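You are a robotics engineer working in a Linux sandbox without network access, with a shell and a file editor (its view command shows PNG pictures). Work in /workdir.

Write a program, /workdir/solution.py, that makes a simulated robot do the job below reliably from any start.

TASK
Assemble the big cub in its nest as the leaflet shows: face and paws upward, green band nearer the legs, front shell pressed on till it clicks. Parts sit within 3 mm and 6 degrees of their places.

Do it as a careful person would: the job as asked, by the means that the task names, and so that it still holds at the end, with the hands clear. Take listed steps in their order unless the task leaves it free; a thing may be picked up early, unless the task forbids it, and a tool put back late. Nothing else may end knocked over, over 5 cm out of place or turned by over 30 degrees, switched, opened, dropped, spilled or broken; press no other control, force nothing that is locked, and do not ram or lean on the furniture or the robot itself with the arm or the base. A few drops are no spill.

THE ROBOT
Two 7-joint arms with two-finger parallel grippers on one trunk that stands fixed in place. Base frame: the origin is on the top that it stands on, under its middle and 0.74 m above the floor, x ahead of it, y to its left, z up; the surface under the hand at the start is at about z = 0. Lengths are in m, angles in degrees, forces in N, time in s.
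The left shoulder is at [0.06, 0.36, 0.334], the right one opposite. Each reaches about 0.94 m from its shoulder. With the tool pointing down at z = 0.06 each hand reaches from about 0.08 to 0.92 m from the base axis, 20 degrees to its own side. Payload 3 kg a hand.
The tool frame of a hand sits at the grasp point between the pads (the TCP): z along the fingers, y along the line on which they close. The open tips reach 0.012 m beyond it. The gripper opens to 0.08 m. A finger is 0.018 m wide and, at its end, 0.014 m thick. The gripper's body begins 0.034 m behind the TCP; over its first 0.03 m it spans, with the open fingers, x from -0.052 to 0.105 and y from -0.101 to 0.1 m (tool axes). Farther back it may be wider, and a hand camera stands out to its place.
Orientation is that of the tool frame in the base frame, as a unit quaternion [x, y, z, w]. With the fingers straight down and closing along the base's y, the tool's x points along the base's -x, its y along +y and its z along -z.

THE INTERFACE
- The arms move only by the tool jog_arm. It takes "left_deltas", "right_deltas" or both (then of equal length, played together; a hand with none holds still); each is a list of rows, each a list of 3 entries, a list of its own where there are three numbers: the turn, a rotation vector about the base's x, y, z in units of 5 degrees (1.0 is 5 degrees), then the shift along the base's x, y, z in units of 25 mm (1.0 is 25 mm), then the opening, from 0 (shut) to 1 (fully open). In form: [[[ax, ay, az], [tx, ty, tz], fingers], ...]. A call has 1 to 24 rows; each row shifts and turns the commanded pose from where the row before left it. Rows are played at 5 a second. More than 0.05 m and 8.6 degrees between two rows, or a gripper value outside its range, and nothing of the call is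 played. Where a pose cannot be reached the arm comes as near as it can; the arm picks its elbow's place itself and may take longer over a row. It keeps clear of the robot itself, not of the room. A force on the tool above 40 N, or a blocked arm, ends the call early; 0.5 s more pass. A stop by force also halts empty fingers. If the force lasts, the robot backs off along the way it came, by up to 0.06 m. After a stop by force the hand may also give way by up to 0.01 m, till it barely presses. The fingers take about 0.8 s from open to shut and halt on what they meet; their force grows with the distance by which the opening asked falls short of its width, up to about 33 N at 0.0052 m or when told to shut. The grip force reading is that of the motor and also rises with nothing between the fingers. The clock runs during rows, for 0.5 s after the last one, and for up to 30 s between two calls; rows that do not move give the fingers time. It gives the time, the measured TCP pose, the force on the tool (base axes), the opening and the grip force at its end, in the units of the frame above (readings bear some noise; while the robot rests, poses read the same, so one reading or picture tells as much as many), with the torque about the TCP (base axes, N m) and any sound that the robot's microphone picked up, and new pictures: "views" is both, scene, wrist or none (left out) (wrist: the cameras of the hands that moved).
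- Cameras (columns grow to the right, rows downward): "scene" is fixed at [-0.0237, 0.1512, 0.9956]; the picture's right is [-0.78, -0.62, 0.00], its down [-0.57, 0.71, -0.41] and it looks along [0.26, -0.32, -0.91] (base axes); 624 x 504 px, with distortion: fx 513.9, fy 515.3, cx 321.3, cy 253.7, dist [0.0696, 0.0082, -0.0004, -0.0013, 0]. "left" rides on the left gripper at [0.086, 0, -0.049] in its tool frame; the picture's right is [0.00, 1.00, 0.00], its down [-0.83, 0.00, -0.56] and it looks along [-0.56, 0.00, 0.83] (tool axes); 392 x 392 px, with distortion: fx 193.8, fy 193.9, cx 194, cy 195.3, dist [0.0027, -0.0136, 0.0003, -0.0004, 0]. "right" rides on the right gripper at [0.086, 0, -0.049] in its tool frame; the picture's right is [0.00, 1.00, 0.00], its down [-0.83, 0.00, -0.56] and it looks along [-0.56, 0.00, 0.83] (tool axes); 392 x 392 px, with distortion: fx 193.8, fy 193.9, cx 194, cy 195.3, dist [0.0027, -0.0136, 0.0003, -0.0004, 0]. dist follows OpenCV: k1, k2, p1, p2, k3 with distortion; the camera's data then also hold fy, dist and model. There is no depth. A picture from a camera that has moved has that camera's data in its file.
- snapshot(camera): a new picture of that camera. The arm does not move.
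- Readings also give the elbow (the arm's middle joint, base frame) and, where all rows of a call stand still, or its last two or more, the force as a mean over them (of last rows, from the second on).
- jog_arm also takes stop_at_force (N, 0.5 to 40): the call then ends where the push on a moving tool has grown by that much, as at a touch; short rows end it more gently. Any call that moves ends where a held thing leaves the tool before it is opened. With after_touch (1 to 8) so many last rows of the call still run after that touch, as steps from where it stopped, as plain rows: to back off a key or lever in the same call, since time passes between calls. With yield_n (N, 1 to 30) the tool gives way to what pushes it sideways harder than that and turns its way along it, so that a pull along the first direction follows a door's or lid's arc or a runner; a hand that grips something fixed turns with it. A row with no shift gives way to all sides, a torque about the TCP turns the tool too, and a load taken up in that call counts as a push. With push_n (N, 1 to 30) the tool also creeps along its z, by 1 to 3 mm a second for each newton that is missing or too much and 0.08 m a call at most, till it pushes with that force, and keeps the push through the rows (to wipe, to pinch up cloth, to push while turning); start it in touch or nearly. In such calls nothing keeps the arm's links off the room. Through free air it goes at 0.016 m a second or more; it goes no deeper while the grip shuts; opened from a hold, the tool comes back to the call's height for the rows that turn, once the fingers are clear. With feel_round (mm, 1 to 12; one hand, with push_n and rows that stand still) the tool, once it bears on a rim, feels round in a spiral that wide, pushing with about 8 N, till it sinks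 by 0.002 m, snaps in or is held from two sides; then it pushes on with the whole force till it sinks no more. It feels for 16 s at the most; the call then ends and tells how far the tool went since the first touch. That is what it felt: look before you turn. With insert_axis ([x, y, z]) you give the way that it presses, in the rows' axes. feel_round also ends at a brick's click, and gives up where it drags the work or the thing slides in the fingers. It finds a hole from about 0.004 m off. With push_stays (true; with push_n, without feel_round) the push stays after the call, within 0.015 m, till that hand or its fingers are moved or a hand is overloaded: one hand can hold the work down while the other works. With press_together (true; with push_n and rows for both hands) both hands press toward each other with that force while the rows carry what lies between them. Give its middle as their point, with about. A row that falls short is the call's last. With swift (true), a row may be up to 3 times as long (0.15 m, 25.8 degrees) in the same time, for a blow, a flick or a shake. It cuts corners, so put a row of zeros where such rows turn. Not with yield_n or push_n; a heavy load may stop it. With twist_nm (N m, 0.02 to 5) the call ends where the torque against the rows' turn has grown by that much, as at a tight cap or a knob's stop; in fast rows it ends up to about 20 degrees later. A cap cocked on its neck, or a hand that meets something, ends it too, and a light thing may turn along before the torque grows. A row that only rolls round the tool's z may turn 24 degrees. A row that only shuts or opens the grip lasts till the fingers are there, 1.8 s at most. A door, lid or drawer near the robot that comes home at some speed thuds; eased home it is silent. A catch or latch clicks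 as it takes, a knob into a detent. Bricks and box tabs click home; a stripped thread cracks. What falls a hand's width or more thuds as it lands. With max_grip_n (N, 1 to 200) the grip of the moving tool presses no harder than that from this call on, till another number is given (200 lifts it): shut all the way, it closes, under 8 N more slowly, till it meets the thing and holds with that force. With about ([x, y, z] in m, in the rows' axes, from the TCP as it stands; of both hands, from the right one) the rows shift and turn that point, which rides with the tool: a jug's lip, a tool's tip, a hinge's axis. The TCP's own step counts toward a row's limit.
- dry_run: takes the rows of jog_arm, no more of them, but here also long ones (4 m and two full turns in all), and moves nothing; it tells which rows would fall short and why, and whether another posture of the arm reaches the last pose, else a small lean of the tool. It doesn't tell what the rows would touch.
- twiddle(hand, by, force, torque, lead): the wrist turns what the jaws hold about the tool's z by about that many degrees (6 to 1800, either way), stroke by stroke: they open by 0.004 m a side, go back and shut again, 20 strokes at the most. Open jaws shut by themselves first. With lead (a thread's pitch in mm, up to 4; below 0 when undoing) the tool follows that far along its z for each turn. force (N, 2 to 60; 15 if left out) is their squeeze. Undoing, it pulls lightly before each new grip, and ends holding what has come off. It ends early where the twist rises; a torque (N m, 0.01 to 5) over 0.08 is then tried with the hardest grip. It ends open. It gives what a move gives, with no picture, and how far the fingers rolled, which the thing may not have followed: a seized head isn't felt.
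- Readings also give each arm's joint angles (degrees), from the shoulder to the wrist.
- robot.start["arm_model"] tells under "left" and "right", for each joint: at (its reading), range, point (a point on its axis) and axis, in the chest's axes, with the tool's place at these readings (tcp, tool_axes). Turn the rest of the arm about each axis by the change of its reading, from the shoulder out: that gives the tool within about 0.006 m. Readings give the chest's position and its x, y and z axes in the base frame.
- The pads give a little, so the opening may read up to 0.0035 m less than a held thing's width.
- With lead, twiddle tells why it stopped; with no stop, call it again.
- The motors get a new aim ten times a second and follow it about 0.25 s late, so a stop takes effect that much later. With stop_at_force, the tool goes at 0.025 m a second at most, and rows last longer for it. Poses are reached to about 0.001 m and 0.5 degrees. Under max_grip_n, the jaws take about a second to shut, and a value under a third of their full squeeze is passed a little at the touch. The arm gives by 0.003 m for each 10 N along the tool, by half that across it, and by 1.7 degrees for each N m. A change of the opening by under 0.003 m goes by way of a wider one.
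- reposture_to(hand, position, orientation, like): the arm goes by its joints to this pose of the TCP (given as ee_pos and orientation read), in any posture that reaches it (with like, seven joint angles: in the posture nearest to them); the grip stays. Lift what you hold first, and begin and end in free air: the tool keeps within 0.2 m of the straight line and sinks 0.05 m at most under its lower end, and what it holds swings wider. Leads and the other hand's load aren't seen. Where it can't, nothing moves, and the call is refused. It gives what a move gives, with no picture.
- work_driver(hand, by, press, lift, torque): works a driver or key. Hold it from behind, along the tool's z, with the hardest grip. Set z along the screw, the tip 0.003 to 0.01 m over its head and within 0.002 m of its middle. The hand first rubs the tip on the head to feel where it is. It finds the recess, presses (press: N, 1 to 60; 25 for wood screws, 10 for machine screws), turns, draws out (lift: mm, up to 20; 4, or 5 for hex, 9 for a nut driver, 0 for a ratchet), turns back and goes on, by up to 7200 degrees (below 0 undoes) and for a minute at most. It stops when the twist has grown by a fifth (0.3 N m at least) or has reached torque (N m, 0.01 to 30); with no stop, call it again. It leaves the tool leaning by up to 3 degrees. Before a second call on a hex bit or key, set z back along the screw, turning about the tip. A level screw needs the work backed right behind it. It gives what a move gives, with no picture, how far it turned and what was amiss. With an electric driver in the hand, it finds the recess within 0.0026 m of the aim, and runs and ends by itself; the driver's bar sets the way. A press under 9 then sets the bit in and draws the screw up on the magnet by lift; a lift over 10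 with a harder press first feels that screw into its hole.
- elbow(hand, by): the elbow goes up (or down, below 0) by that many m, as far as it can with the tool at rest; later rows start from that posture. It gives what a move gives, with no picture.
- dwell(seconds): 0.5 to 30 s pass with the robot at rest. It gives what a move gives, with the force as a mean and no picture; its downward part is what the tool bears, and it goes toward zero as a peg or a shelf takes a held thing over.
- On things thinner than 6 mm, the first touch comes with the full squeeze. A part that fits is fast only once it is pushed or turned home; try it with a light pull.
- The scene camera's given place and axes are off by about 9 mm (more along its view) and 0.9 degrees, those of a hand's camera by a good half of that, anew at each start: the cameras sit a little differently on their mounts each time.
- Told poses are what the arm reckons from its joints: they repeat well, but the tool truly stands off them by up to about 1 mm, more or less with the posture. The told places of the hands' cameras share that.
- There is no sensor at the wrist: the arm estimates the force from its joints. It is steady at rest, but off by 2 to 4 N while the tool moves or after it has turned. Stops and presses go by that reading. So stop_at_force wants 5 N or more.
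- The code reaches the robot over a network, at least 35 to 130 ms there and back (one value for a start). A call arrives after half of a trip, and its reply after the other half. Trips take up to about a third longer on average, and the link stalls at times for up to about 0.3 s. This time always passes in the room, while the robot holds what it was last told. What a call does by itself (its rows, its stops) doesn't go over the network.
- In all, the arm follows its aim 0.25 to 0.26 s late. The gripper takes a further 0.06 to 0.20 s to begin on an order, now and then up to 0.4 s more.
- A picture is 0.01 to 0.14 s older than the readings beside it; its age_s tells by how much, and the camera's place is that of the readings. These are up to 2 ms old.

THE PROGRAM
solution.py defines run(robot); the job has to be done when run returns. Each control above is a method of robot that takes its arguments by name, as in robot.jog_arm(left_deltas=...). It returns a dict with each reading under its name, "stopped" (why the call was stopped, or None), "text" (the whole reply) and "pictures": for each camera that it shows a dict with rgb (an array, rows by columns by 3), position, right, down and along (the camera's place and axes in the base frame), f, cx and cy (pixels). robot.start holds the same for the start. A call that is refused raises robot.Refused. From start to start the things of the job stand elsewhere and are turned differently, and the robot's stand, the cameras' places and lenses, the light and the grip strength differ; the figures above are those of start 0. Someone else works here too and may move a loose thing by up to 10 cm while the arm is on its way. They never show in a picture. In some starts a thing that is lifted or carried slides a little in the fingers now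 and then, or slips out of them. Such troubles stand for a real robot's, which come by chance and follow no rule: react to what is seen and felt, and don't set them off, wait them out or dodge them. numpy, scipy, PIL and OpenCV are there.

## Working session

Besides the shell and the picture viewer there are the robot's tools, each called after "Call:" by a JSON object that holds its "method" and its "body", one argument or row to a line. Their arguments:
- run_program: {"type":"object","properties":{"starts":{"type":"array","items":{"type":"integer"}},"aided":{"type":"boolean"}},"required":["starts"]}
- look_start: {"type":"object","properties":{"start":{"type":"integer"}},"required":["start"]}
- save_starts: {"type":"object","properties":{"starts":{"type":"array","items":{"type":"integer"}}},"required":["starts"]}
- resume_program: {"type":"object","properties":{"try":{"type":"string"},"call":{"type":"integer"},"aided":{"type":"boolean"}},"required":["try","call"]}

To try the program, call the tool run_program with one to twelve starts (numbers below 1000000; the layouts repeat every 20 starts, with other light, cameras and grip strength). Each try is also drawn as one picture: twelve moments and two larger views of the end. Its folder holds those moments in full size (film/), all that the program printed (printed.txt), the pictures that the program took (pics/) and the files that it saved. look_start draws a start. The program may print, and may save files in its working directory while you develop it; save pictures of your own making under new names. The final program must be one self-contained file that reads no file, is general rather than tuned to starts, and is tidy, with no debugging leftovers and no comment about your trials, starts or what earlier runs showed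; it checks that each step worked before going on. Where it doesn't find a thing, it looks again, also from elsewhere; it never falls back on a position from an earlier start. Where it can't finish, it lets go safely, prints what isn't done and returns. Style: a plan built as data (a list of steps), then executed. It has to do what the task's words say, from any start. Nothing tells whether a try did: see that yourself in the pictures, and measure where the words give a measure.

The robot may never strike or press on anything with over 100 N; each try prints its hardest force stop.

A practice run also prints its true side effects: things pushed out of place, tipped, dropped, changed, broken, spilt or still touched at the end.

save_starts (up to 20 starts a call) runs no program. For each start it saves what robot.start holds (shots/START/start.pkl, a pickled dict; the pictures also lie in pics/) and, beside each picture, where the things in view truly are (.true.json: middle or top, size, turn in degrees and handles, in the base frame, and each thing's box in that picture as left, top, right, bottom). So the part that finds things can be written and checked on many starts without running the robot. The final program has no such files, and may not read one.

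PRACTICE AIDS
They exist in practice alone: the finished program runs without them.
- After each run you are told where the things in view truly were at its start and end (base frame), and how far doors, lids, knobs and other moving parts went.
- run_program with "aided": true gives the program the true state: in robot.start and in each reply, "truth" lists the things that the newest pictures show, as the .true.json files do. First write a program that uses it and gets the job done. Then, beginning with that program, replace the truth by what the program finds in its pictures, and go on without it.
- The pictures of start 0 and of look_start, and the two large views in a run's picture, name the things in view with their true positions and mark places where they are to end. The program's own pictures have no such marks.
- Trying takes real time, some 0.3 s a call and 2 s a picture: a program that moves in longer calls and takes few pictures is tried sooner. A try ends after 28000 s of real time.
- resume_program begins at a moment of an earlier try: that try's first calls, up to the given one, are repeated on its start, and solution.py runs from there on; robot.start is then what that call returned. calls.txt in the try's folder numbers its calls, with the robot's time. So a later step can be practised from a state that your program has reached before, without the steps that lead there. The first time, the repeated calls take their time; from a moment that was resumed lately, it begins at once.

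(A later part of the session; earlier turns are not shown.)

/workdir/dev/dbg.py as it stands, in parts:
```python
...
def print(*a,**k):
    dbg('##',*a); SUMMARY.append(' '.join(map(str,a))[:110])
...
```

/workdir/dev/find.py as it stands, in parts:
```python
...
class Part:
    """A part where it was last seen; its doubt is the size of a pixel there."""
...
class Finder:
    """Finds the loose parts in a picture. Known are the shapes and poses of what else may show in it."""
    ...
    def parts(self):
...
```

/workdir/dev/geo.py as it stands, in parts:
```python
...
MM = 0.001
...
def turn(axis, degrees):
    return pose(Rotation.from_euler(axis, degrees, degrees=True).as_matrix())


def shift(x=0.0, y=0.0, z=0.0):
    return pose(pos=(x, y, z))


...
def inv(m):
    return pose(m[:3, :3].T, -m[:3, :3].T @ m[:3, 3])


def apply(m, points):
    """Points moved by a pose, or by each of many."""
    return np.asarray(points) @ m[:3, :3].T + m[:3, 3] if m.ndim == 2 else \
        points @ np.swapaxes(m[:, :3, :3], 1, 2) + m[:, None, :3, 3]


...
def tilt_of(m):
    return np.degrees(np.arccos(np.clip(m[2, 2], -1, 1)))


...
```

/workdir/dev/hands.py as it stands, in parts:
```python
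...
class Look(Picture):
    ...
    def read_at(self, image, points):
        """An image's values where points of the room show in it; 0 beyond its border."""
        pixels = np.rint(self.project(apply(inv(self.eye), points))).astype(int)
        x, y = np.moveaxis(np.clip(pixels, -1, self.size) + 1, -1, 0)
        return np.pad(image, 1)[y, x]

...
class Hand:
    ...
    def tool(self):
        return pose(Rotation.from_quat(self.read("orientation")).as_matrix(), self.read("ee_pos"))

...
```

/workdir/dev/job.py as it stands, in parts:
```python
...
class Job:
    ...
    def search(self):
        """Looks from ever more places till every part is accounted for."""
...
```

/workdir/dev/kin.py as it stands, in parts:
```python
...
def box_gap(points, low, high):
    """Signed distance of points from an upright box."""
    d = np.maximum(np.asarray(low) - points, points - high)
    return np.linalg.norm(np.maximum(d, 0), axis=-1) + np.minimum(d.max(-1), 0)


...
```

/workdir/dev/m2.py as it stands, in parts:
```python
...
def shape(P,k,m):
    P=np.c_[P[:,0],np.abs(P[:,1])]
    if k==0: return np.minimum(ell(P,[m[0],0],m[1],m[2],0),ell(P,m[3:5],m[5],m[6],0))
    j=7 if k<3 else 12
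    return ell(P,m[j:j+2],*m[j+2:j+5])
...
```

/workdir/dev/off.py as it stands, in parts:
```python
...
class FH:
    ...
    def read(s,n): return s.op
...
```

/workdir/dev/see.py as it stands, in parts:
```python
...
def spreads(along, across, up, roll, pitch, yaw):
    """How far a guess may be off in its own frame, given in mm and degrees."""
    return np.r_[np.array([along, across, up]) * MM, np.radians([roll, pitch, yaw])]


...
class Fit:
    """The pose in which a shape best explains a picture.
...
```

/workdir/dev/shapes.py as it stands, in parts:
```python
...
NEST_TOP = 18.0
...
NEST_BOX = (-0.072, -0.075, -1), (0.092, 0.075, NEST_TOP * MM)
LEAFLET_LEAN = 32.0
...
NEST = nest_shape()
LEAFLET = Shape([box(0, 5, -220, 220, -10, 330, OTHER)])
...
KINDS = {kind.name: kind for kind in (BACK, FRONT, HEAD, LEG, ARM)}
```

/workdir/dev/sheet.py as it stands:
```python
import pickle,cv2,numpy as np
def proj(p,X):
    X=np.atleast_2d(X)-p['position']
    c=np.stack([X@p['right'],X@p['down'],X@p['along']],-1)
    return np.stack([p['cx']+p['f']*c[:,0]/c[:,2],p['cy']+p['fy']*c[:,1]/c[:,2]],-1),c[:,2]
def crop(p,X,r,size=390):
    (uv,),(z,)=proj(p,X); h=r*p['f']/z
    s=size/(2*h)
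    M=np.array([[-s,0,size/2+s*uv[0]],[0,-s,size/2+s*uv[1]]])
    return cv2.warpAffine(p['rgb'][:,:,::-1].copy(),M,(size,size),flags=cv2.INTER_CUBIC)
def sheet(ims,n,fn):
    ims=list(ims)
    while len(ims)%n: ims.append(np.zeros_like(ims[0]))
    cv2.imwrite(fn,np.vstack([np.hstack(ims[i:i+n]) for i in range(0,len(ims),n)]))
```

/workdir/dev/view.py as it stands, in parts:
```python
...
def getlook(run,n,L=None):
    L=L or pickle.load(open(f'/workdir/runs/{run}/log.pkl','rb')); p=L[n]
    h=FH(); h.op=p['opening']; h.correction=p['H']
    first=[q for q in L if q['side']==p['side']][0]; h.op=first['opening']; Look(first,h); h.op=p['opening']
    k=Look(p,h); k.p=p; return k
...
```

```bash
cd /workdir; cat dev/room.py dev/hands.py; cat dev/dbg.py dev/inj.py dev/t5.py dev/view.py dev/show.sh dev/ed.py
```

```text
from kin import *
from shapes import *


class Trouble(Exception):
    """Something did not go as it should; the step may be tried again."""


class Room:
    """What the arms must keep off: the table, boxes (pose, low corner, high corner) and clouds of points."""

    def __init__(self):
        self.boxes = {"side wall": (np.eye(4), (-1, 0.56, -1), (2, 2, 2)),
                      "other work": (np.eye(4), (-1, -2, -1), (2, -0.45, 0.1)),
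                      "parts not seen yet": (np.eye(4), (-1, -2, -1), (2, 2, 0.05))}
        self.clouds = {}
        self.set_leaflet(shift(0.29), 2.0)

    def set_leaflet(self, place, half_width):
        """The leaflet, by the middle of its lower edge, and what stands behind and beside it."""
        edge = place[0, 3]
        self.boxes.update({"leaflet": (place @ turn("y", LEAFLET_LEAN), (0, -half_width, 0), (0.1, half_width, 0.315)),
                           "other leaflet": (shift(edge - 0.02) @ turn("y", LEAFLET_LEAN), (0, -2, 0), (0.3, -0.36, 0.315)),
                           "shelves": (np.eye(4), (edge + 0.13, -2, 0.34), (2, 2, 2)),
                           "back wall": (np.eye(4), (edge + 0.23, -2, -1), (2, 2, 2))})

    def survey(self, without=(), floor=0.0):
        """A function that tells, for sets of balls, how near each set comes to anything but the named things."""
        boxes = [(inv(m), low, high) for name, (m, low, high) in self.boxes.items() if name not in without]
        clouds = [cloud for name, cloud in self.clouds.items() if name not in without]
        tree = cKDTree(np.concatenate(clouds + [[(0, 0, -1)]]))

        def gap(centres, radii):
            gaps = np.minimum.reduce([centres[..., 2] - floor] + [box_gap(apply(m, centres), *size) for m, *size in boxes])
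            low = centres[..., 2] - radii < tree.maxes[2] + 0.02
            gaps[low] = np.minimum(gaps[low], tree.query(centres[low], distance_upper_bound=0.08)[0])
            return (gaps - radii).min(-1)
        return gap


LEVERS = np.radians([0.55, 0.55, 0.4, 0.45, 0.25, 0.25, 0.11])  # how far a degree of each joint moves the hand


def between(a, b, step):
    count = int(np.abs(b - a) @ LEVERS / step) + 2
    return np.linspace(a, b, count)


def find_route(linkage, slack, start, goal, keep_low, rng):
    """Postures that lead from start to goal by straight, clear moves of the joints."""
    ends = np.array([start, goal])
    tools, least = linkage.tool(ends), np.minimum(slack(ends) - 0.001, 0)
    mixes = np.repeat([0, 0.25, 0.5, 0.75, 1], 6)
    seeds = start + mixes[:, None] * (goal - start)
    targets = linkage.tool(seeds)
    upright = np.array([flat(m[0, 3], m[1, 3], yaw_of(m @ DOWN)) @ DOWN for m in targets])
    targets[6:-6] = upright[6:-6]
    targets[:, 2, 3] = np.interp(mixes, (0, 1), tools[:, 2, 3]) + np.tile([0.0, 0.02, 0.04, 0.08, 0.16, 0.28], 5)
    nodes, verdicts = ends, {}
    for count in (60, 200, 400, 0):
        found, reached = linkage.solve(targets, seeds, 15)
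        found = found[reached]
        nodes = np.concatenate([nodes, found[slack(found) > 0]]) if len(found) else nodes
        lengths = (np.abs(nodes[:, None] - nodes) / ([1] * 6 + [2])).max(2) + 0.1 * np.abs(nodes[:, None] - nodes).sum(2)
        heights = linkage.tool(nodes)[:, 2, 3]
        costs = (lengths + 15) * (1 + (heights[:, None] + heights) * (10 if keep_low else 0.5))
        for _ in range(150):
            for (i, j), clear in verdicts.items():
                costs[i, j] = costs[j, i] = costs[i, j] if clear else 0
            before = dijkstra(costs, indices=0, return_predecessors=True)[1]
            if before[1] < 0:
                break
            path = [1]
            while path[0] != 0:
                path.insert(0, before[path[0]])
            for i, j in zip(path, path[1:]):
                if (i, j) not in verdicts:
                    line = between(nodes[i], nodes[j], 0.012)
                    away = np.abs(line[:, None] - ends) @ LEVERS
                    allowed = (least * np.clip(1.5 - away / 0.06, 0, 1)).min(1)
                    verdicts[i, j] = verdicts[j, i] = bool((slack(line[2::5]) >= allowed[2::5]).all()
                                                           if len(line) > 9 else True) and (slack(line) >= allowed).all()
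                if not verdicts[i, j]:
                    break
            else:
                return nodes[path]
        seeds = start + rng.uniform(0, 1, (count, 1)) * (goal - start) + rng.normal(0, count ** 0.5 * 2, (count, 7))
        seeds = np.clip(seeds, *linkage.limits.T)
        targets = np.array([flat(np.clip(m[0, 3], 0.05, 0.35), m[1, 3], yaw_of(m @ DOWN), rng.uniform(0.08, 0.5)) @ DOWN
                            for m in linkage.tool(seeds)]) if count else None
    raise Trouble("found no clear route for the arm")
from room import *


# ---------------------------------------------------------------- the hands

def white_balance(rgb):
    """Gains that give the table its usual colour."""
    gains = np.ones(3)
    for _ in range(2):
        r, g, b = np.moveaxis(rgb * gains, 2, 0)
        table = (b > 1.25 * r) & (g > 30)
        gains = COLOURS[TABLE] / np.median(rgb[table], 0) if table.any() else gains
    return gains.astype(np.float32)


class Look(Picture):
    """A picture from a hand's camera, with what the hand itself hides in it."""

    def __init__(self, data, hand):
        super().__init__(data)
        self.hand, self.tool = hand, self.told @ inv(MOUNT)
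        self.fingers = [(finger_shape(hand.read("opening")), self.tool)]
        if hand.balance is None:
            hand.balance = white_balance(self.rgb)
        self.rgb *= hand.balance

    @property
    def eye(self):
        return self.told @ self.hand.correction

    def read_at(self, image, points):
        """An image's values where points of the room show in it; 0 beyond its border."""
        pixels = np.rint(self.project(apply(inv(self.eye), points))).astype(int)
        x, y = np.moveaxis(np.clip(pixels, -1, self.size) + 1, -1, 0)
        return np.pad(image, 1)[y, x]

    def point_at(self, pixel, height):
        ray = self.eye[:3, :3] @ self.rays(pixel)
        return self.eye[:3, 3] + ray * (height - self.eye[2, 3]) / min(ray[2], -1e-3)

    def paints(self, items=()):
        """The colour that each pixel has if only the fingers and these shapes are on the table."""
        items = [(shape, inv(self.eye) @ place) for shape, place in [*items, *self.fingers]]
        return Drawing(self, items, (np.zeros(2), self.size - 1), 1).paint


class Hand:
    """One arm: where it is, where it may go, and its moves."""

    CLEAR = 0.008  # the room that a moving hand leaves round itself

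    def __init__(self, robot, side, readings, room):
        self.robot, self.side, self.readings, self.room = robot, side, readings, room
        self.linkage = Linkage(robot.start, side)
        self.other = None
        self.aim, self.opening = self.tool, FULL_OPENING  # as last ordered
        self.correction = np.eye(4)  # from the camera's told pose to its true one
        self.balance = None
        self.heard = ""  # all sounds since this was last cleared
        self.load = np.zeros((0, 3))  # points of what it holds, in the tool frame
        self.rng = np.random.default_rng(0)
        self.home = shift(0.3, 0.36 if side == "left" else -0.36, 0.5) @ DOWN
        self.home_posture = self.linkage.solve(self.home, [0, -55, 0, 140, 0, 95, 0])[0][0]

    def read(self, name):
        return np.array(self.readings[f"{self.side}_{name}"])

    @property
    def tool(self):
        return pose(Rotation.from_quat(self.read("orientation")).as_matrix(), self.read("ee_pos"))

    @property
    def posture(self):
        return self.read("joint angles")

    def call(self, control, **arguments):
        try:
            reply = getattr(self.robot, control)(**arguments)
        except self.robot.Refused as refusal:
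            raise Trouble(f"the robot refused {control}: {refusal}") from refusal
        self.readings.update(reply)
        self.heard += str(reply.get("heard") or "")
        return reply

    def look(self):
        return Look(self.call("snapshot", camera=self.side)["pictures"][self.side], self)

    # -- where it may go

    def tool_slack(self, gap, tools, opening, load, margin):
        """How much more room than they need the hand, the fingers and the load have at these tool poses."""
        fingers = np.concatenate([FINGER_BALLS * (1, side, 1, 1) + (0, side * opening / 2, 0, 0) for side in (1, -1)])
        small = np.concatenate([fingers, np.c_[load, 0 * load[:, 0]]])
        centres, palm = apply(tools, small[:, :3]), apply(tools, HAND_BALLS[:, :3])
        feet = np.concatenate([self.linkage.foot, self.other.linkage.foot])
        whole, radii = np.concatenate([centres, palm], 1), np.r_[small[:, 3], HAND_BALLS[:, 3]]
        return np.minimum.reduce([gap(centres, small[:, 3]) - margin, gap(palm, HAND_BALLS[:, 3]) - 0.005,
                                  (mast_gap(whole) - radii).min(1),
                                  ball_gaps(whole, radii, feet[:, :3], feet[:, 3]) - FOOT_ROOM])

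    def arm_slack(self, gap, postures, other_posture):
        """The same for the arm's links, and the tool's poses."""
        tools, balls = self.linkage.body(postures)
        links = (self.linkage.link >= 2) & (self.linkage.link < 7)
        return np.minimum(gap(balls[:, links], self.linkage.radii[links]) - 0.012,
                          self.linkage.own_gap(balls, self.other.linkage, other_posture)), tools

    def follow(self, gap, chains, seeds):
        """For chains of tool poses, each begun near its seed: the first posture, its cost and the least slack."""
        kin, cost, least, first = self.linkage, 0, 1, None
        for k in range(chains.shape[1]):
            found, reached = kin.solve(chains[:, k], seeds, 12 if k else 25)
            slack = np.where(reached, self.arm_slack(gap, found, self.other.home_posture)[0], -1)
            spare = np.minimum(found - kin.limits[:, 0], kin.limits[:, 1] - found)
            own = 1500 * np.maximum(0.045 - slack, 0) + 2 * np.maximum((10, 10, 10, 6, 10, 10, 12) - spare, 0).sum(1)
            own += np.maximum(np.abs(found - seeds).max(1) - 20, 0) if k else 0
            cost, least = cost + own / chains.shape[1], np.minimum(least, slack)
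            seeds, first = found, found if first is None else first
        return first, cost + 0.2 * np.abs(first[:, [2, 4]]).sum(1) + 0.01 * np.abs(first - self.posture).sum(1), least

    def postures_for(self, chains):
        """For each chain of tool poses the best posture to begin it in, and its cost (infinite where none will do)."""
        chains, tries, kin, gap = np.array(chains), 24, self.linkage, self.room.survey()
        reach = chains[:, 0, :2, 3] - kin.pivots[0, :2]
        seeds = np.tile([0.0, 10, 0, 150, 0, 25, 0], (len(chains), tries, 1))
        seeds[..., 2] = np.r_[0, 0, self.rng.uniform(-80, 80, tries - 2)]
        seeds[..., 0] = np.degrees(np.arctan2(reach[:, 1:], reach[:, :1])) * kin.axes[0, 2] - seeds[..., 2]
        seeds[..., 4] = np.r_[[0] * 14, self.rng.uniform(-160, 160, tries - 14)]
        seeds[..., 6] = np.tile([-130, 40], tries // 2)
        rows = np.arange(len(chains))[:, None]
        for scatter in (20, 8, 0):
            first, cost, least = self.follow(gap, np.repeat(chains, tries, 0), seeds.reshape(-1, 7))
            first, cost = first.reshape(-1, tries, 7), (cost + 1000 * (least <= 0)).reshape(-1, tries)
            best = np.argsort(cost, 1)[:, :4]
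            seeds = np.tile(first[rows, best], (1, tries // 4, 1))
            seeds[:, 4:] += self.rng.normal(0, scatter, seeds[:, 4:].shape)
        return seeds[:, 0], np.where(cost.min(1) < 1000, cost.min(1), np.inf)

    # -- moves

    def travel(self, aim, posture):
        """Goes through free air, by a planned route, to a tool pose in the given posture."""
        gap = self.room.survey(floor=0.03)

        def slack(postures):
            links, tools = self.arm_slack(gap, postures, self.other.posture)
            return np.minimum(links - 0.02, self.tool_slack(gap, tools, float(self.read("opening")), self.load, self.CLEAR))

        route = find_route(self.linkage, slack, self.posture, posture, len(self.load) > 0, self.rng)
        stops = [stop for a, b in zip(route, route[1:]) for stop in np.linspace(
            a, b, int((np.abs(b - a) / ([45] * 6 + [200])).max()) + 2)[1:]]
        for stop, tool in zip(stops, [*self.linkage.tool(stops)[:-1], aim]):
            reply = self.call("reposture_to", hand=self.side, position=tool[:3, 3].tolist(), like=stop.tolist(),
                              orientation=Rotation.from_matrix(tool[:3, :3]).as_quat().tolist())
            self.aim = self.tool if reply["stopped"] else tool
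            astray = np.abs(self.posture - stop).max() > 12 and (tool is not aim or self.arm_slack(
                gap, self.posture, self.other.posture)[0] < 0.01)
            if reply["stopped"] or astray:
                raise Trouble(f"the {self.side} arm left its route: {reply['stopped'] or 'it took another posture'}")

    def go(self, aims, extra_costs=0):
        """Travels to the cheapest of some tool poses that it can get to."""
        aims, gap = np.array(aims), self.room.survey()
        free = self.tool_slack(gap, aims, self.opening, self.load, self.CLEAR) > 0
        if free.any():
            postures, costs = self.postures_for(aims[free, None])
            costs = costs + np.broadcast_to(extra_costs, free.shape)[free]
            for best in np.argsort(costs)[:min(3, np.isfinite(costs).sum())]:
                try:
                    return self.travel(aims[free][best], postures[best])
                except Trouble as trouble:
                    print(trouble)
        raise Trouble(f"the {self.side} hand could not get where it should")

    @property
    def parked(self):
        return np.linalg.norm(self.tool[:3, 3] - self.home[:3, 3]) < 0.07

    def park(self):
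        if not self.parked:
            self.go([shift(x, 0, z) @ self.home for x, z in ((0, 0), (-0.02, 0.04), (0.03, -0.04))], (0, 50, 50))

    def gaze(self, eye, target, opening=0.0):
        """A picture taken from one point towards another."""
        along = np.subtract(target, eye) / np.linalg.norm(np.subtract(target, eye))
        right = np.cross((1, 0, 0), along)
        right /= np.linalg.norm(right)
        camera = pose(np.stack([right, np.cross(along, right), along], 1), eye)
        rolls = np.array([0, 25, -25, 55, -55, 90, -90, 135, -135, 180])
        self.other.park()
        if opening != self.opening:
            self.glide(opening=opening)
        self.go([camera @ turn("z", roll) @ inv(MOUNT) for roll in rolls], 0.5 * np.abs(rolls))
        self.glide()
        return self.look()

    def rows(self, aim, step):
        offset = aim[:3, 3] - self.aim[:3, 3]
        spin = Rotation.from_matrix(aim[:3, :3] @ self.aim[:3, :3].T).as_rotvec(degrees=True)
        count = min(int(max(np.linalg.norm(offset) / step, np.linalg.norm(spin) / 6)) + 1, 20)
        return [[(spin / 5 / count).tolist(), (offset / 0.025 / count).tolist(), self.opening / FULL_OPENING]] * count

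    def glide(self, aim=None, opening=None, step=0.015, rest=0, **options):
        """A short straight move, then some rows at rest. Tells why it was stopped, if it was."""
        aim = self.aim if aim is None else aim
        self.opening = self.opening if opening is None else float(min(opening, FULL_OPENING))
        rows = self.rows(aim, step) + self.rows(self.aim, step) * rest
        stopped = self.call("jog_arm", **{f"{self.side}_deltas": rows}, views="none", **options)["stopped"]
        self.aim = self.tool if stopped else aim
        return stopped

    def bear_down(self, top, depths):
        """Goes down from a pose step by step, and gives after each step the force that the tool has met."""
        idle = self.read("ft_force")[2]
        for depth in depths:
            self.glide(shift(z=-depth) @ top, step=0.004, rest=2)
            yield self.read("ft_force")[2] - idle
import pickle,builtins,time,traceback,sys
np.set_printoptions(suppress=True,linewidth=170)
def fmt(X): return f"{(X[:3,3]*1000).round(1)} {Rotation.from_matrix(X[:3,:3]).as_euler('ZYX',degrees=True).round(1)}"
OUT=None; LOG=[]; CUR={}; SUMMARY=[]
def dbg(*a):
    builtins.print(f"{CUR['job'].hands['left'].readings['time']:6.1f} c{CUR.get('n',0)}",*a,file=OUT,flush=True)
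def print(*a,**k):
    dbg('##',*a); SUMMARY.append(' '.join(map(str,a))[:110])
def _wrap(cls,name,before=None,after=None):
    f=getattr(cls,name)
    def g(self,*a,**k):
        if before: before(self,*a,**k)
        r=f(self,*a,**k)
        if after: after(self,r,*a,**k)
        return r
    g.__name__=f.__name__; setattr(cls,name,g)
def _caller(): 
    return [f.name for f in traceback.extract_stack() if f.name not in('g','_caller','<lambda>','_fit','_look','_call','_call2','<genexpr>','best_fit')]
def _look(h,k):
    j=CUR['job']; p=dict(h.readings['pictures'][h.side])
    p.update(tag='/'.join(_caller()[-2:]),side=h.side,opening=float(h.read('opening')),H=h.correction.copy(),truth=h.readings.get('truth'),nest=j.nest,leaflet=j.leaflet,
      fitted={n:x.place for n,x in j.fitted.items()},held=(j.held.kind.name,j.grasp.frame) if j.held else None,loose=[(x.kind.name,x.place) for x in j.loose],call=CUR.get('n',0))
    LOG.append(p); k.number=len(LOG)-1; dbg('look',len(LOG)-1,p['tag'],h.side)
    for t in p['truth'] or ():
        if 'cub' in t['name'] and 'leaflet' not in t['name'] and 'nest' not in t['name'] or 'shell' in t['name']:
            if t['tilt']>15 and not (j.held and np.linalg.norm(np.array(t['centre'])-h.tool[:3,3])<0.04): dbg('   TILTED',t['name'],t['centre'],t['yaw'],t['tilt'])
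    if p['truth'] and j.held:
        dbg('   truth',[(t['centre'],t['yaw'],t['tilt']) for t in p['truth'] if j.held.kind.name in t['name'] and np.linalg.norm(np.array(t['centre'])-h.tool[:3,3])<0.06])
def _fit(f,r,look,shape,guess,*a,**k):
    who=_caller()[-1]
    if who not in('refine','sight_nest','find_nest',): dbg('   fit',who,([n for n,x in KINDS.items() if x.shape is shape]+['nest'])[0],fmt(f.place),'moved',fmt(inv(guess)@f.place),f'm {f.match:.2f} seen {f.seen:.0f}')
def _call(h,r,control,**k):
    CUR['n']=CUR.get('n',0)+1
    if control!='snapshot': dbg('      ',control[:3],h.side[0],_caller()[-2],fmt(h.tool@DOWN),'F',h.read('ft_force'),'op',h.read('opening'),h.posture.round().astype(int) if control[0]=='r' else '',r.get('stopped') or '',r.get('heard') or '')
    if r.get('heard') and r['heard']!='snap': SUMMARY.append('heard '+str(r['heard']))
_wrap(Hand,'look',after=_look); _wrap(Fit,'__init__',after=_fit); _wrap(Hand,'call',after=_call)
_wrap(Job,'__init__',after=lambda j,r,robot:CUR.update(job=j))
_wrap(Job,'notice',after=lambda j,r,look:dbg('   notice',getattr(look,'number',0),[(p.kind.name,fmt(p.place),float(round(p.doubt*1000,1))) for p in r],'missing',[k.name for k in j.missing()]))
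_wrap(Job,'choose',after=lambda j,r,name:dbg('=== choose',name,fmt(r[0].place),r[1].key,round(r[1].cost),round(r[1].opening,4),'' if r[1].seats else 'ASIDE'))
_wrap(Job,'gauge',after=lambda j,r,*a,**k:dbg('   grasp',fmt(j.grasp.frame@DOWN),'part',fmt(j.held.place)))
_wrap(Job,'set_aside',before=lambda j:print('set aside',j.held.kind.name,f'{tilt_of(j.held.place):.0f}'))
_wrap(Job,'calibrate_camera',after=lambda j,r,side:dbg('=== cal',side,fmt(j.hands[side].correction),'nest',fmt(j.nest)))
_run=run
def run(robot):
    global OUT
    OUT=open('out.txt','w'); t=time.process_time()
    try: _run(robot)
    except Exception: builtins.print(traceback.format_exc()[-900:])
    finally: pickle.dump(LOG,open('log.pkl','wb'))
    j=CUR['job']
    SUMMARY.append('yaws '+' '.join(f"{yaw_of(inv(j.nest@IN_POCKET@SEATS[n][1])@p.place):.0f}" for n,p in j.fitted.items()))
    for n,p in j.fitted.items(): dbg('final',n,fmt(inv(j.nest@IN_POCKET@SEATS[n][1])@p.place))
    builtins.print(' | '.join(SUMMARY)[-900:],f'cpu {time.process_time()-t:.0f}')
_oc=Hand.call
def _call2(h,control,**k):
    try: return _oc(h,control,**k)
    except Trouble:
        CUR['n']=CUR.get('n',0)+1
        if 'like' in k: dbg('REFUSED',h.side,h.posture.round().astype(int).tolist(),np.round(k['like']).astype(int).tolist(),h.other.posture.round().astype(int).tolist())
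        raise
Hand.call=_call2
_lu=Job.line_up; DROPPED=collections.Counter(); VIEWS=True
def _line_up(j,name,height,tries):
    hand=j.grasp.hand; rng=CUR.setdefault('rng',np.random.default_rng(int(j.nest[0,3]*1e7)))
    if height==CARRY and not DROPPED[name]:
        DROPPED[name]+=1
        if rng.uniform()<P_DROP:
            a=rng.uniform(0,2*np.pi); r=rng.uniform(0,0.07); d=np.array([np.cos(a),np.sin(a),0])
            hand.glide(shift(z=0.015)@hand.aim)
            aim=shift(*(r*d))@hand.aim@turn('z',rng.uniform(-25,25)); aim[0,3]=min(aim[0,3],j.leaflet[0,3]-0.12)
            hand.glide(aim,rest=1); b=rng.uniform(0,2*np.pi); v=np.array([np.cos(b),np.sin(b),0])*0.4; op=min(float(hand.read('opening'))+0.02,0.08)/0.08
            hand.call('jog_arm',**{hand.side+'_deltas':[[[0,0,0],v.tolist(),0]]+[[[0,0,0],v.tolist(),op]]*2+[[[0,0,0],[0,0,0],op]]*2},views='none')
            hand.aim=hand.tool; hand.glide(opening=0,rest=3)
            T=[(t['centre'],t['yaw'],t['tilt']) for t in hand.call('snapshot',camera='scene')['truth'] if j.held.kind.name in t['name']]
            raise Trouble(f"DROP {name} {min(T,key=lambda t:np.linalg.norm(np.subtract(t[0],hand.tool[:3,3])),default=None)}")
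    return _lu(j,name,height,tries)
Job.line_up=_line_up
P_DROP=0.75; TRIES=4
from view import *
import find
run=sys.argv[1]
def fixtures(p): return [(NEST,p['nest']),(LEAFLET,p['leaflet']@turn('y',LEAFLET_LEAN))]+[(KINDS[n.split()[-1] if n.split()[-1] in KINDS else n].shape,m) for n,m in p['fitted'].items()]
oi=Finder.identify; orf=Finder.refine
def ident(s,px,g):
    r=oi(s,px,g); print(' identify',px,round(g*1000,1),r and (r.kind.name,fmt(r.place))); return r
def ref(s,part):
    a=fmt(part.place); r=orf(s,part); print("   refine",a,part.kind.name,fmt(part.place),round(r[0]),r[1],round(part.doubt*1000,2)); return r
Finder.identify=ident; Finder.refine=ref
of=find.Fit
class F2(of):
    def __init__(s,*a,**k): of.__init__(s,*a,**k); print('     m',round(s.match,2),round(s.seen))
find.Fit=F2
ims=[]
for n in sys.argv[2:]:
    k=getlook(run,int(n)); p=k.p; print('look',n)
    f=Finder(k,fixtures(p),lambda pt:NEST_TOP*MM*(box_gap(apply(inv(p['nest']),pt*(1,1,0)),*NEST_BOX)<0),[Part(KINDS[n],m) for n,m in p["loose"]] if len(sys.argv[0]) and not __import__("os").environ.get("NOEXP") else [])
    ims.append(np.hstack([np.clip(k.rgb[:,:,::-1],0,255),np.dstack([f.signs[...,0],f.open*0.3,f.bare*0.5])*255]).astype(np.uint8))
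    f.parts()
cv2.imwrite('/tmp/v.png',np.vstack(ims))
# python3 view.py RUN n1 n2 ...  -> /tmp/v.png : crops round the TCP with the outline of the held part as believed
from off import *
import sys
def overlay(k,items,centre,r,size=420,draw=True):
    view=inv(k.eye); c=apply(view,centre); uv=k.project(c); h=r*k.focal[0]/c[2]; s=size/(2*h)
    M=np.array([[-s,0,size/2+s*uv[0]],[0,-s,size/2+s*uv[1]]])
    im=cv2.warpAffine(np.clip(k.rgb[:,:,::-1],0,255).astype(np.uint8),M,(size,size),flags=cv2.INTER_CUBIC)
    if items and draw:
        its=[(sh,view@m) for sh,m in [*items,*k.fingers]]
        for i in range(len(items)):
            try: e=Drawing(k,its,k.window(apply(its[i][1],its[i][0].points),8),3).outline([i],1.5)
            except Exception as ex: continue
            for p,a,b in zip(k.project(e['place']),e['inner'],e['outer']):
                q=M@np.r_[p,1]; cv2.circle(im,(int(round(q[0])),int(round(q[1]))),1,(0,0,255) if TRUST[a,b]>0 else (255,0,0),-1)
    return im
def items_of(k):
    p=k.p; it=[]
    if p['held']: it.append((KINDS[p['held'][0]].shape,k.tool@inv(p['held'][1])))
    for n,m in p['fitted'].items(): it.append((KINDS[n.split()[-1] if n.split()[-1] in KINDS else n].shape,m))
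    it+=[(KINDS[n].shape,m) for n,m in p['loose']]
    return it
def getlook(run,n,L=None):
    L=L or pickle.load(open(f'/workdir/runs/{run}/log.pkl','rb')); p=L[n]
    h=FH(); h.op=p['opening']; h.correction=p['H']
    first=[q for q in L if q['side']==p['side']][0]; h.op=first['opening']; Look(first,h); h.op=p['opening']
    k=Look(p,h); k.p=p; return k
if __name__=='__main__':
    from sheet import sheet
    run=sys.argv[1]; L=pickle.load(open(f'/workdir/runs/{run}/log.pkl','rb')); ims=[]
    for a in sys.argv[2:]:
        raw=a.endswith('r'); wide=a.endswith('w'); n=int(a.rstrip('rw')); k=getlook(run,n,L)
        im=overlay(k,items_of(k),apply(k.tool,(0,0,0.012)),0.12 if wide else 0.055,draw=not (raw or wide))
        cv2.putText(im,f"{n} {k.p['tag']}",(4,14),0,0.45,(0,255,255),1); ims.append(im)
    sheet(ims,min(len(ims),3),'/tmp/v.png')
#!/bin/bash
# show.sh RUN from to [all]
f=/workdir/runs/$1/out.txt
if [ "$4" = all ]; then awk -v a=$2 -v b=$3 '$1>=a && $1<=b' $f | sed 's/  */ /g' | cut -c1-${5:-170}
else awk -v a=$2 -v b=$3 '$1>=a && $1<=b' $f | grep -v "^ *[0-9.]* c[0-9]*  *\(rep\|jog\) " | sed 's/  */ /g' | cut -c1-${5:-170}; fi
def sub(f,a,b,n=1):
    s=open(f).read(); assert s.count(a)>=1,(f,a); assert n!=1 or s.count(a)==1,(f,a,s.count(a)); open(f,'w').write(s.replace(a,b))
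def cut(f,a,b,new):
    s=open(f).read(); assert s.count(a)==1,(f,a,s.count(a)); i=s.index(a); j=s.index(b,i); open(f,'w').write(s[:i]+new+s[j:])
```

```bash
cd /workdir/dev; cat off.py; python3 - <<'E'
from view import *
from sheet import sheet
ims=[]
for run,ns in (('025_start13',(13,14,16)),('025_start10',(26,35,36)),('025_start9',(42,44,46)),):
    L=pickle.load(open(f'/workdir/runs/{run}/log.pkl','rb'))
    for n in ns:
        k=getlook(run,n,L); im=np.clip(k.rgb[::-1,::-1,::-1],0,255).astype(np.uint8).copy()
        cv2.putText(im,f"{run[-2:]} {n} {k.p['tag']}",(4,14),0,0.45,(0,255,255),1); ims.append(im)
sheet(ims,3,'/tmp/v.png')
E
grep -n "##" ../runs/025_start14/out.txt | head -30 | cut -c1-200
```

```text
# offline helpers
from find import *
import pickle,glob,time
np.set_printoptions(suppress=True,linewidth=170)
def fmt(X): return f"{(X[:3,3]*1000).round(1)} {Rotation.from_matrix(X[:3,:3]).as_euler('ZYX',degrees=True).round(1)}"
class FH:
    def __init__(s): s.correction=np.eye(4); s.balance=None; s.op=0
    def read(s,n): return s.op
def looks(f,hands=None):
    hands=hands or {'left':FH(),'right':FH()}; out=[]
    for p in pickle.load(open(f,'rb')):
        h=hands[p['side']]; h.op=p['opening']
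        if 'H' in p: h.correction=p['H']
        k=Look(p,h); k.p=p; out.append(k)
    return out
TR=pickle.load(open('/workdir/dev/truth.pkl','rb'))
OFFS={'arm':0.0212,'leg':0.0212,'head':0.025,'back shell':0,'front shell':0}
def true_parts(things):
    out=[]
    for t in things:
        kind=t['name'].replace('big cub ','')
        if kind in OFFS: out.append((kind,flat(*t['centre'][:2],t['yaw']+90)@shift(-OFFS[kind]),t))
    return out
def nearest(part,things):
    tp=true_parts(things); d=[np.linalg.norm(apply(m,KINDS[k].bulk)[:2]-part.bulk[:2]) for k,m,_ in tp]; i=int(np.argmin(d))
    return tp[i][0],d[i],wrap(yaw_of(part.place)-yaw_of(tp[i][1]))
61:  87.8 c56 ## the fingers met something on their way to the back shell
71: 101.3 c63 ## the fingers met something on their way to the back shell
81: 111.4 c70 ## the fingers met something on their way to the back shell
228: 207.8 c128 ## DROP left leg ([0.187, 0.041, 0.008], -129.0, 99)
343: 274.1 c170 ## the fingers met something on their way to the leg
364: 299.1 c185 ## set aside leg 99
366: 301.2 c186 ## the left arm left its route: it took another posture
368: 302.8 c187 ## set aside leg 99
428: 384.3 c235 ## DROP right leg ([0.269, 0.0, 0.038], 155.0, 36)
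492: 484.0 c281 ## set aside leg 0
631: 586.3 c343 ## DROP left arm ([0.326, 0.045, 0.026], -165.0, 111)
654: 611.2 c358 ## set aside arm 2
691: 658.9 c387 ## set aside arm 2
718: 684.3 c406 ## set aside arm 2
745: 709.8 c425 ## set aside arm 2
772: 735.8 c444 ## set aside arm 2
799: 762.4 c463 ## set aside arm 2
828: 790.3 c484 ## set aside arm 2
842: 804.0 c495 ## the left arm is still not in
862: 829.0 c509 ## set aside arm 2
890: 856.4 c529 ## set aside arm 2
919: 883.8 c550 ## set aside arm 2
946: 910.4 c569 ## set aside arm 2
948: 911.4 c570 ## the left arm left its route: stopped (left hand): the held thing left the tool; the commanded pose is now the measured one
970: 930.8 c584 ## set aside arm 2
998: 957.6 c604 ## set aside arm 2
1026: 984.5 c624 ## set aside arm 2
1054:1011.1 c644 ## set aside arm 2
1082:1037.7 c664 ## set aside arm 2
1109:1064.1 c683 ## set aside arm 2
```

View /tmp/v.png

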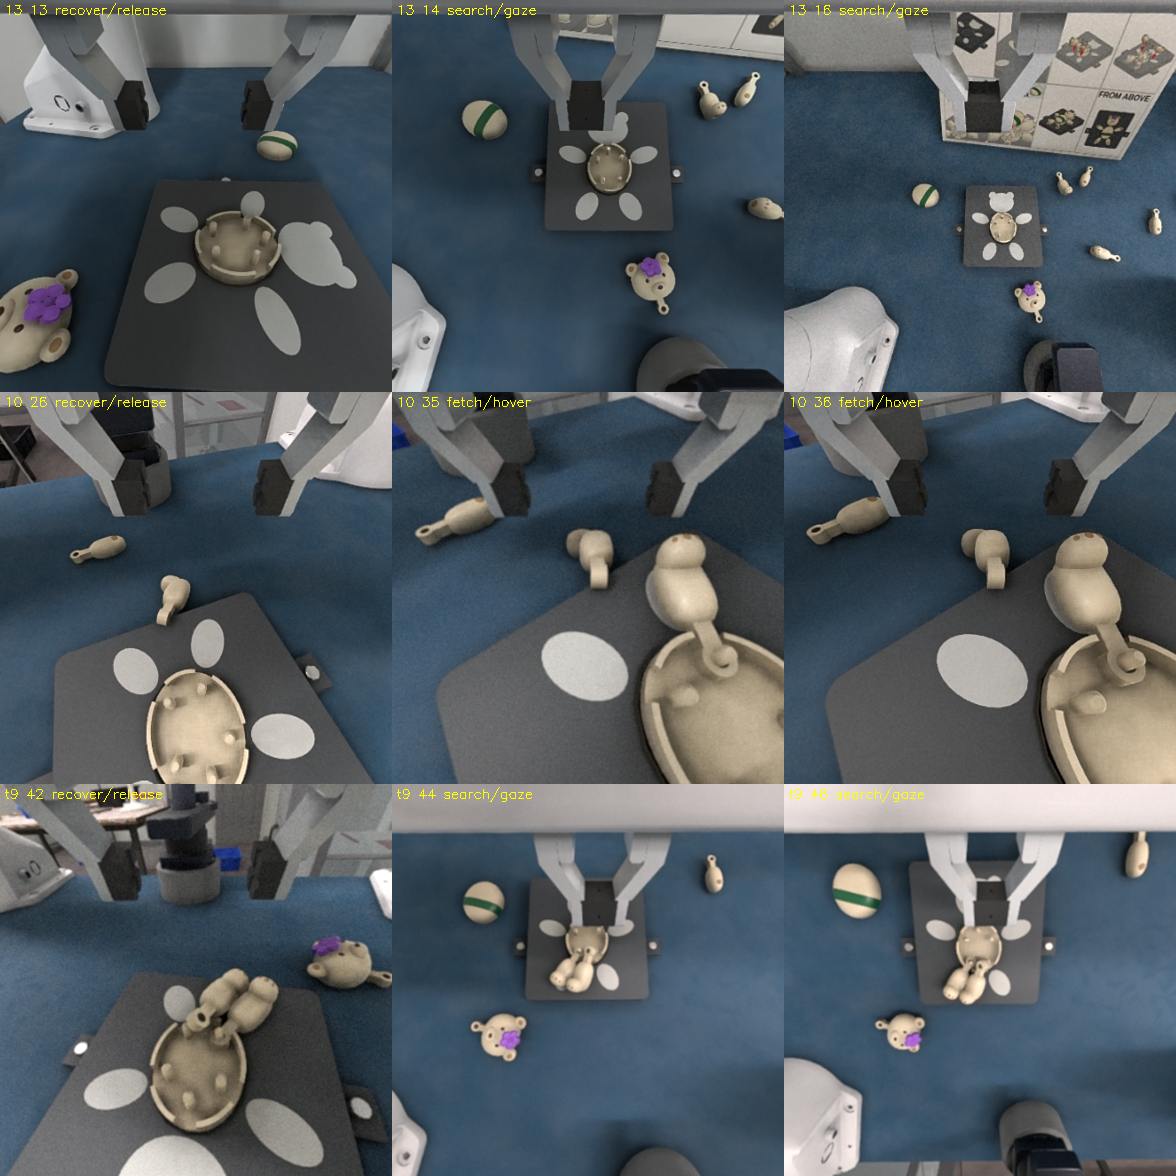

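```bash
cd /workdir/dev; python3 - <<'E'
from off import *
import re
n=0
for f in sorted(glob.glob('/workdir/runs/02[45]*/out.txt')):
    L=open(f).read().split('\n'); kind=None
    for i,l in enumerate(L):
        if '=== choose' in l: kind=re.search(r"\('(left|right)', '([a-z ]+)'",l).group(2); ch=l
        if 'fetch/hover' in l:
            nn=[x for x in L[i:i+8] if 'notice' in x][0]; n+=1
            if f"('{kind}'" not in nn: print(f[-22:],l[:40],ch[20:120])
print(n)
lay=pickle.load(open('lay.pkl','rb')); print(type(lay), list(lay.items())[0] if isinstance(lay,dict) else lay[0])
E
grep -n "box_gap" -A6 kin.py | head -20; grep -n "FINGER_BALLS\|HAND_BALLS\|^TIP\|^DOWN\|^MOUNT" kin.py
```

```text
uns/024_start0/out.txt  186.3 c118 look 27 fetch/hover left se right leg [ 373.2 -303.7    0. ] [117.1   0.    0. ] ('left', 'leg', 30, 0, 0, 0) 8 0.0337 
uns/024_start0/out.txt  285.4 c182 look 44 fetch/hover left se right arm [ 124.6 -230.3   -0. ] [-97.5   0.    0. ] ('left', 'arm', 2, 0, 0, -30) 139 0.0249 ASI
uns/024_start0/out.txt  468.4 c288 look 70 fetch/hover left se front shell [390.5 146.7   0. ] [-28.   0.   0.] ('left', 'front shell', -3, 0, 0, 0) 2 0.0637 
uns/024_start1/out.txt  243.5 c147 look 35 fetch/hover right se left arm [ 267.  -237.7    0. ] [66.6  0.   0. ] ('right', 'arm', 30, 0, 0, 20) 30 0.0308 
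uns/024_start5/out.txt  183.0 c119 look 27 fetch/hover left se right leg [319.7 -96.2  -0. ] [-45.1   0.    0. ] ('left', 'leg', 30, 0, 0, -10) 26 0.0337 
uns/024_start5/out.txt  559.8 c334 look 77 fetch/hover right se front shell [329.  188.2   0. ] [-6.  0.  0.] ('right', 'front shell', -3, 0, 0, 0) 2 0.0637 
uns/024_start6/out.txt  450.6 c271 look 63 fetch/hover right se front shell [330.3 186.9   0. ] [-14.7   0.    0. ] ('right', 'front shell', -3, 0, 0, 0) 2 0.063
uns/024_start7/out.txt  271.4 c153 look 36 fetch/hover left se left arm [ 248.7 -173.    -0. ] [-163.1    0.     0. ] ('left', 'arm', 30, 0, 0, 0) 9 0.0308 
ns/025_start10/out.txt  218.3 c137 look 27 fetch/hover left se left leg [ 374.4 -243.8   -0. ] [-160.2    0.     0. ] ('left', 'leg', 30, 0, 0, 0) 7 0.0337 
ns/025_start10/out.txt  259.2 c166 look 35 fetch/hover left se right leg [226.2 -13.    8.6] [143.4  -6.  -99. ] ('left', 'leg', 32, 0, 0, 0) 39 0.0364 ASIDE
ns/025_start10/out.txt  279.2 c177 look 36 fetch/hover right se right leg [226.2 -13.    8.6] [143.4  -6.  -99. ] ('right', 'leg', 32, 0, 0, 0) 45 0.0364 ASIDE
ns/025_start10/out.txt  298.0 c187 look 37 fetch/hover left se right leg [226.2 -13.    8.6] [143.4  -6.  -99. ] ('left', 'leg', 32, 0, 0, -10) 81 0.0324 ASIDE
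ns/025_start11/out.txt  440.5 c268 look 50 fetch/hover right se right leg [181.   37.3   8.6] [53.5 -6.  99. ] ('right', 'leg', 2, 0, 0, 0) 83 0.0226 ASIDE
ns/025_start11/out.txt  484.0 c294 look 54 fetch/hover right se right leg [ 259.7 -118.4    0. ] [54.4  0.   0. ] ('right', 'leg', 30, 0, 0, 10) 20 0.0337 
ns/025_start11/out.txt  510.7 c307 look 56 fetch/hover right se right leg [ 263.7 -123.8    8.6] [ 46.2  -6.  -99. ] ('right', 'leg', 'roll', -99, 0) 10 0.014 AS
ns/025_start11/out.txt  635.6 c387 look 72 fetch/hover right se left arm [159.7 -89.6  -0. ] [58.  0.  0.] ('right', 'arm', 30, 0, 0, 10) 35 0.0308 
ns/025_start11/out.txt  679.1 c418 look 80 fetch/hover left se right arm [366.2 247.6  13.7] [-83.5  -8.  180. ] ('left', 'arm', 43, -20, 0, 40) 142 0.0327 ASID
ns/025_start11/out.txt  724.7 c441 look 84 fetch/hover right se right arm [267.2 153.1  30.1] [ -98.1    0.  -111. ] ('right', 'arm', 20, 0, 0, 0) 35 0.0324 ASID
ns/025_start11/out.txt  927.8 c566 look 106 fetch/hover left se head [348.3 346.4   0. ] [-48.3   0.    0. ] ('left', 'head', 33, 0, 0, 0) 10 0.0612 
ns/025_start12/out.txt  817.9 c482 look 91 fetch/hover left se head [458.7 156.2   0. ] [-107.4    0.     0. ] ('left', 'head', 33, -65, 0, 30) 208 0.0772 ASIDE
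ns/025_start12/out.txt 1008.9 c588 look 112 fetch/hover right se front shell [379.9 275.2   0. ] [17.2  0.   0. ] ('right', 'front shell', -3, 0, 0, 0) 6 0.0637 
ns/025_start13/out.txt  140.1 c85 look 15 fetch/hover right e back shell [237.9  79.5  45. ] [-171.9    0.  -180. ] ('right', 'back shell', 0, 0, 0, -30) 706 0.
ns/025_start13/out.txt  168.3 c97 look 17 fetch/hover right e back shell [239.4  79.9  18. ] [11.6  0.   0. ] ('right', 'back shell', -2, 0, 0, 0) 6 0.0638 
ns/025_start13/out.txt  196.8 c108 look 19 fetch/hover right se back shell [240.3  79.8  18. ] [177.3   0.    0. ] ('right', 'back shell', -2, 0, 0, 0) 6 0.0638 
ns/025_start14/out.txt  472.1 c275 look 50 fetch/hover left se right leg [286.3  15.   18. ] [-124.2    0.     0. ] ('left', 'leg', 24, 0, 0, 0) 3 0.0337 ASIDE
uns/025_start9/out.txt  253.1 c159 look 30 fetch/hover left se left leg [226.5 -38.7   0. ] [-58.   0.   0.] ('left', 'leg', 30, 0, 0, 0) 14 0.0337 
uns/025_start9/out.txt  514.6 c300 look 59 fetch/hover left se right leg [274.8  73.9  18. ] [160.9   0.    0. ] ('left', 'leg', 31, 90, 0, 40) 289 0.0588 ASIDE
uns/025_start9/out.txt  530.3 c307 look 60 fetch/hover left se right leg [274.8  73.9  18. ] [160.9   0.    0. ] ('left', 'leg', 31, 90, 0, 50) 297 0.0588 ASIDE
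145
<class 'dict'> (0, (array([[ 0.99999974, -0.00072666, -0.        ,  0.28947641],
       [ 0.00072666,  0.99999974,  0.        , -0.01905237],
       [-0.        ,  0.        ,  1.        , -0.00047405],
       [ 0.        ,  0.        ,  0.        ,  1.        ]]), array([[ 0.99939083, -0.0348995 ,  0.        ,  0.45755879],
       [ 0.0348995 ,  0.99939083,  0.        , -0.0753678 ],
       [ 0.        ,  0.        ,  1.        ,  0.        ],
       [ 0.        ,  0.        ,  0.        ,  1.        ]]), [('back shell', array([[ 0.52991926,  0.8480481 ,  0.        ,  0.269     ],
       [-0.8480481 ,  0.52991926,  0.        ,  0.138     ],
       [ 0.        ,  0.        ,  1.        ,  0.        ],
       [ 0.        ,  0.        ,  0.        ,  1.        ]])), ('arm', array([[ 0.9612617 ,  0.27563736,  0.        ,  0.38362125],
       [-0.27563736,  0.9612617 ,  0.        ,  0.06984351],
       [ 0.        ,  0.        ,  1.        ,  0.        ],
       [ 0.        ,  0.        ,  0.        ,  1.        ]])), ('arm', array([[-0.12186934,  0.99254615,  0.        ,  0.12458363],
       [-0.99254615, -0.12186934,  0.        , -0.22995802],
       [ 0.        ,  0.        ,  1.        ,  0.        ],
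       [ 0.        ,  0.        ,  0.        ,  1.        ]])), ('leg', array([[-0.12186934, -0.99254615,  0.        ,  0.34458363],
       [ 0.99254615, -0.12186934,  0.        , -0.22404198],
       [ 0.        ,  0.        ,  1.        ,  0.        ],
       [ 0.        ,  0.        ,  0.        ,  1.        ]])), ('leg', array([[-0.4539905 , -0.89100652,  0.        ,  0.3736246 ],
       [ 0.89100652, -0.4539905 ,  0.        , -0.30488934],
       [ 0.        ,  0.        ,  1.        ,  0.        ],
       [ 0.        ,  0.        ,  0.        ,  1.        ]])), ('head', array([[-0.89100652,  0.4539905 ,  0.        ,  0.23327516],
       [-0.4539905 , -0.89100652,  0.        , -0.17465024],
       [ 0.        ,  0.        ,  1.        ,  0.        ],
       [ 0.        ,  0.        ,  0.        ,  1.        ]])), ('front shell', array([[ 0.88294759,  0.46947156,  0.        ,  0.391     ],
       [-0.46947156,  0.88294759,  0.        ,  0.147     ],
       [ 0.        ,  0.        ,  1.        ,  0.        ],
       [ 0.        ,  0.        ,  0.        ,  1.        ]]))]))
21:def box_gap(points, low, high):
22-    """Signed distance of points from an upright box."""
23-    d = np.maximum(np.asarray(low) - points, points - high)
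24-    return np.linalg.norm(np.maximum(d, 0), axis=-1) + np.minimum(d.max(-1), 0)
25-
26-
27-def post_gap(points, radius, top):
--
35:                              box_gap(points, (-0.09, -0.028, 0.07), (0.06, 0.028, 0.11))])
36-
37-
38-def ball_gaps(a, ra, b, rb):
39-    """The least gap between two sets of balls, for each leading index."""
40-    d = (a * a).sum(-1)[..., :, None] + (b * b).sum(-1)[..., None, :] - 2 * a @ np.swapaxes(b, -1, -2)
41-    return (np.sqrt(np.maximum(d, 0)) - ra[:, None] - rb).min((-1, -2))
6:DOWN = turn("y", 180)  # fingers straight down, the hand's camera towards the robot
7:MOUNT = pose(Rotation.from_matrix([[0, -0.82706, -0.56213], [1, 0, 0], [0, -0.56213, 0.82706]]).as_matrix(),
10:TIP = 0.012  # how far the fingertips reach beyond the TCP
14:HAND_BALLS = np.array([(0, y, z, 0.024) for y in np.linspace(-0.079, 0.079, 7) for z in (-0.057, -0.08)]
17:FINGER_BALLS = np.array([(x, y, z, 0.0045) for x in (-0.0048, 0.0048) for y in (0.004, 0.010) for z in (0.0078, 0)]
70:        balls += [(7, apply(self.tool_at, b[:3]), b[3]) for b in HAND_BALLS]
```

```bash
cd /workdir/dev; cat > t17.py <<'E'
from view import *
import re
def fixtures(p): return [(NEST,p['nest']),(LEAFLET,p['leaflet']@turn('y',LEAFLET_LEAN))]+[(KINDS[n.split()[-1] if n.split()[-1] in KINDS else n].shape,m) for n,m in p['fitted'].items()]
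tot=0
for run in sorted(r.split('/')[-1] for a in sys.argv[1:] for r in glob.glob(f'/workdir/runs/{a}*')):
    L=pickle.load(open(f'/workdir/runs/{run}/log.pkl','rb'))
    for n,p in enumerate(L):
        if p['tag']!='fetch/hover': continue
        k=getlook(run,n,L); loose=[Part(KINDS[a],m) for a,m in p['loose']]
        old=min(loose,key=lambda q:np.linalg.norm(q.bulk-(k.tool[:3,3]-(0,0,0.04))))
        f=Finder(k,fixtures(p),lambda pt:NEST_TOP*MM*(box_gap(apply(inv(p['nest']),pt*(1,1,0)),*NEST_BOX)<0),loose)
        same=[q for q in f.parts() if np.linalg.norm(q.bulk-old.bulk)<0.02]; tot+=1
        fit=Fit(k,old.kind.shape,old.place,spreads(2,2,0.5,1,1,3),fixtures(p)+[q.item for q in loose if q is not old],6,shift(*old.kind.bulk))
        bare=k.read_at(cv2.erode(f.bare.astype(np.uint8),np.ones((5,5))),old.bulk)
        if not same or fit.match<0.7: print(run,n,old.kind.name,'same',[(q.kind.name,round(q.doubt*1000,1)) for q in same],'bare',bare,'fit',round(fit.match,2),round(fit.seen),'tilt',round(tilt_of(old.place)))
print(tot)
E
time python3 t17.py 024 025; python3 - <<'E'
from off import *
lay=pickle.load(open('lay.pkl','rb'))
print([round(min(box_gap(apply(inv(n)@m,KINDS[k].shape.sketch)*(1,1,0),*NEST_BOX).min() for k,m in parts)*1000) for n,l,parts in lay.values()])
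E
```

```text
024_start0 44 arm same [] bare 0 fit 0.91 129 tilt 0
025_start10 35 leg same [] bare 0 fit 0.53 134 tilt 99
025_start10 36 leg same [] bare 0 fit 0.6 136 tilt 99
025_start10 37 leg same [] bare 0 fit 0.58 119 tilt 99
025_start10 38 leg same [('leg', np.float64(1.7))] bare 0 fit 0.55 153 tilt 99
025_start11 49 leg same [('leg', np.float64(2.2))] bare 0 fit 0.33 158 tilt 99
025_start11 50 leg same [] bare 0 fit 0.4 156 tilt 99
025_start11 54 leg same [('arm', np.float64(1.9))] bare 0 fit 0.35 258 tilt 0
025_start11 56 leg same [] bare 0 fit 0.36 166 tilt 99
025_start11 80 arm same [] bare 0 fit 0.11 81 tilt 172
025_start11 84 arm same [] bare 0 fit 0.44 143 tilt 111
025_start12 46 arm same [] bare 0 fit 0.71 100 tilt 111
025_start12 91 head same [] bare 0 fit 0.83 342 tilt 0
025_start13 15 back shell same [('front shell', np.float64(1.6))] bare 0 fit 0.42 242 tilt 180
025_start13 17 back shell same [('front shell', np.float64(1.0))] bare 0 fit 0.51 233 tilt 0
025_start13 19 back shell same [('front shell', np.float64(1.6))] bare 0 fit 0.39 291 tilt 0
025_start14 50 leg same [] bare 0 fit 0.31 173 tilt 0
025_start9 59 leg same [] bare 0 fit 0.44 131 tilt 0
025_start9 60 leg same [] bare 0 fit 0.43 138 tilt 0
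145
[9, 7, 1, 17, 5, 49, 57, 3, 25, 6, 36, 3, 14, 21, 0, 50, 34, 21, 7, 29]
real	5m38.073s
user	5m36.361s
sys	0m2.080s
```

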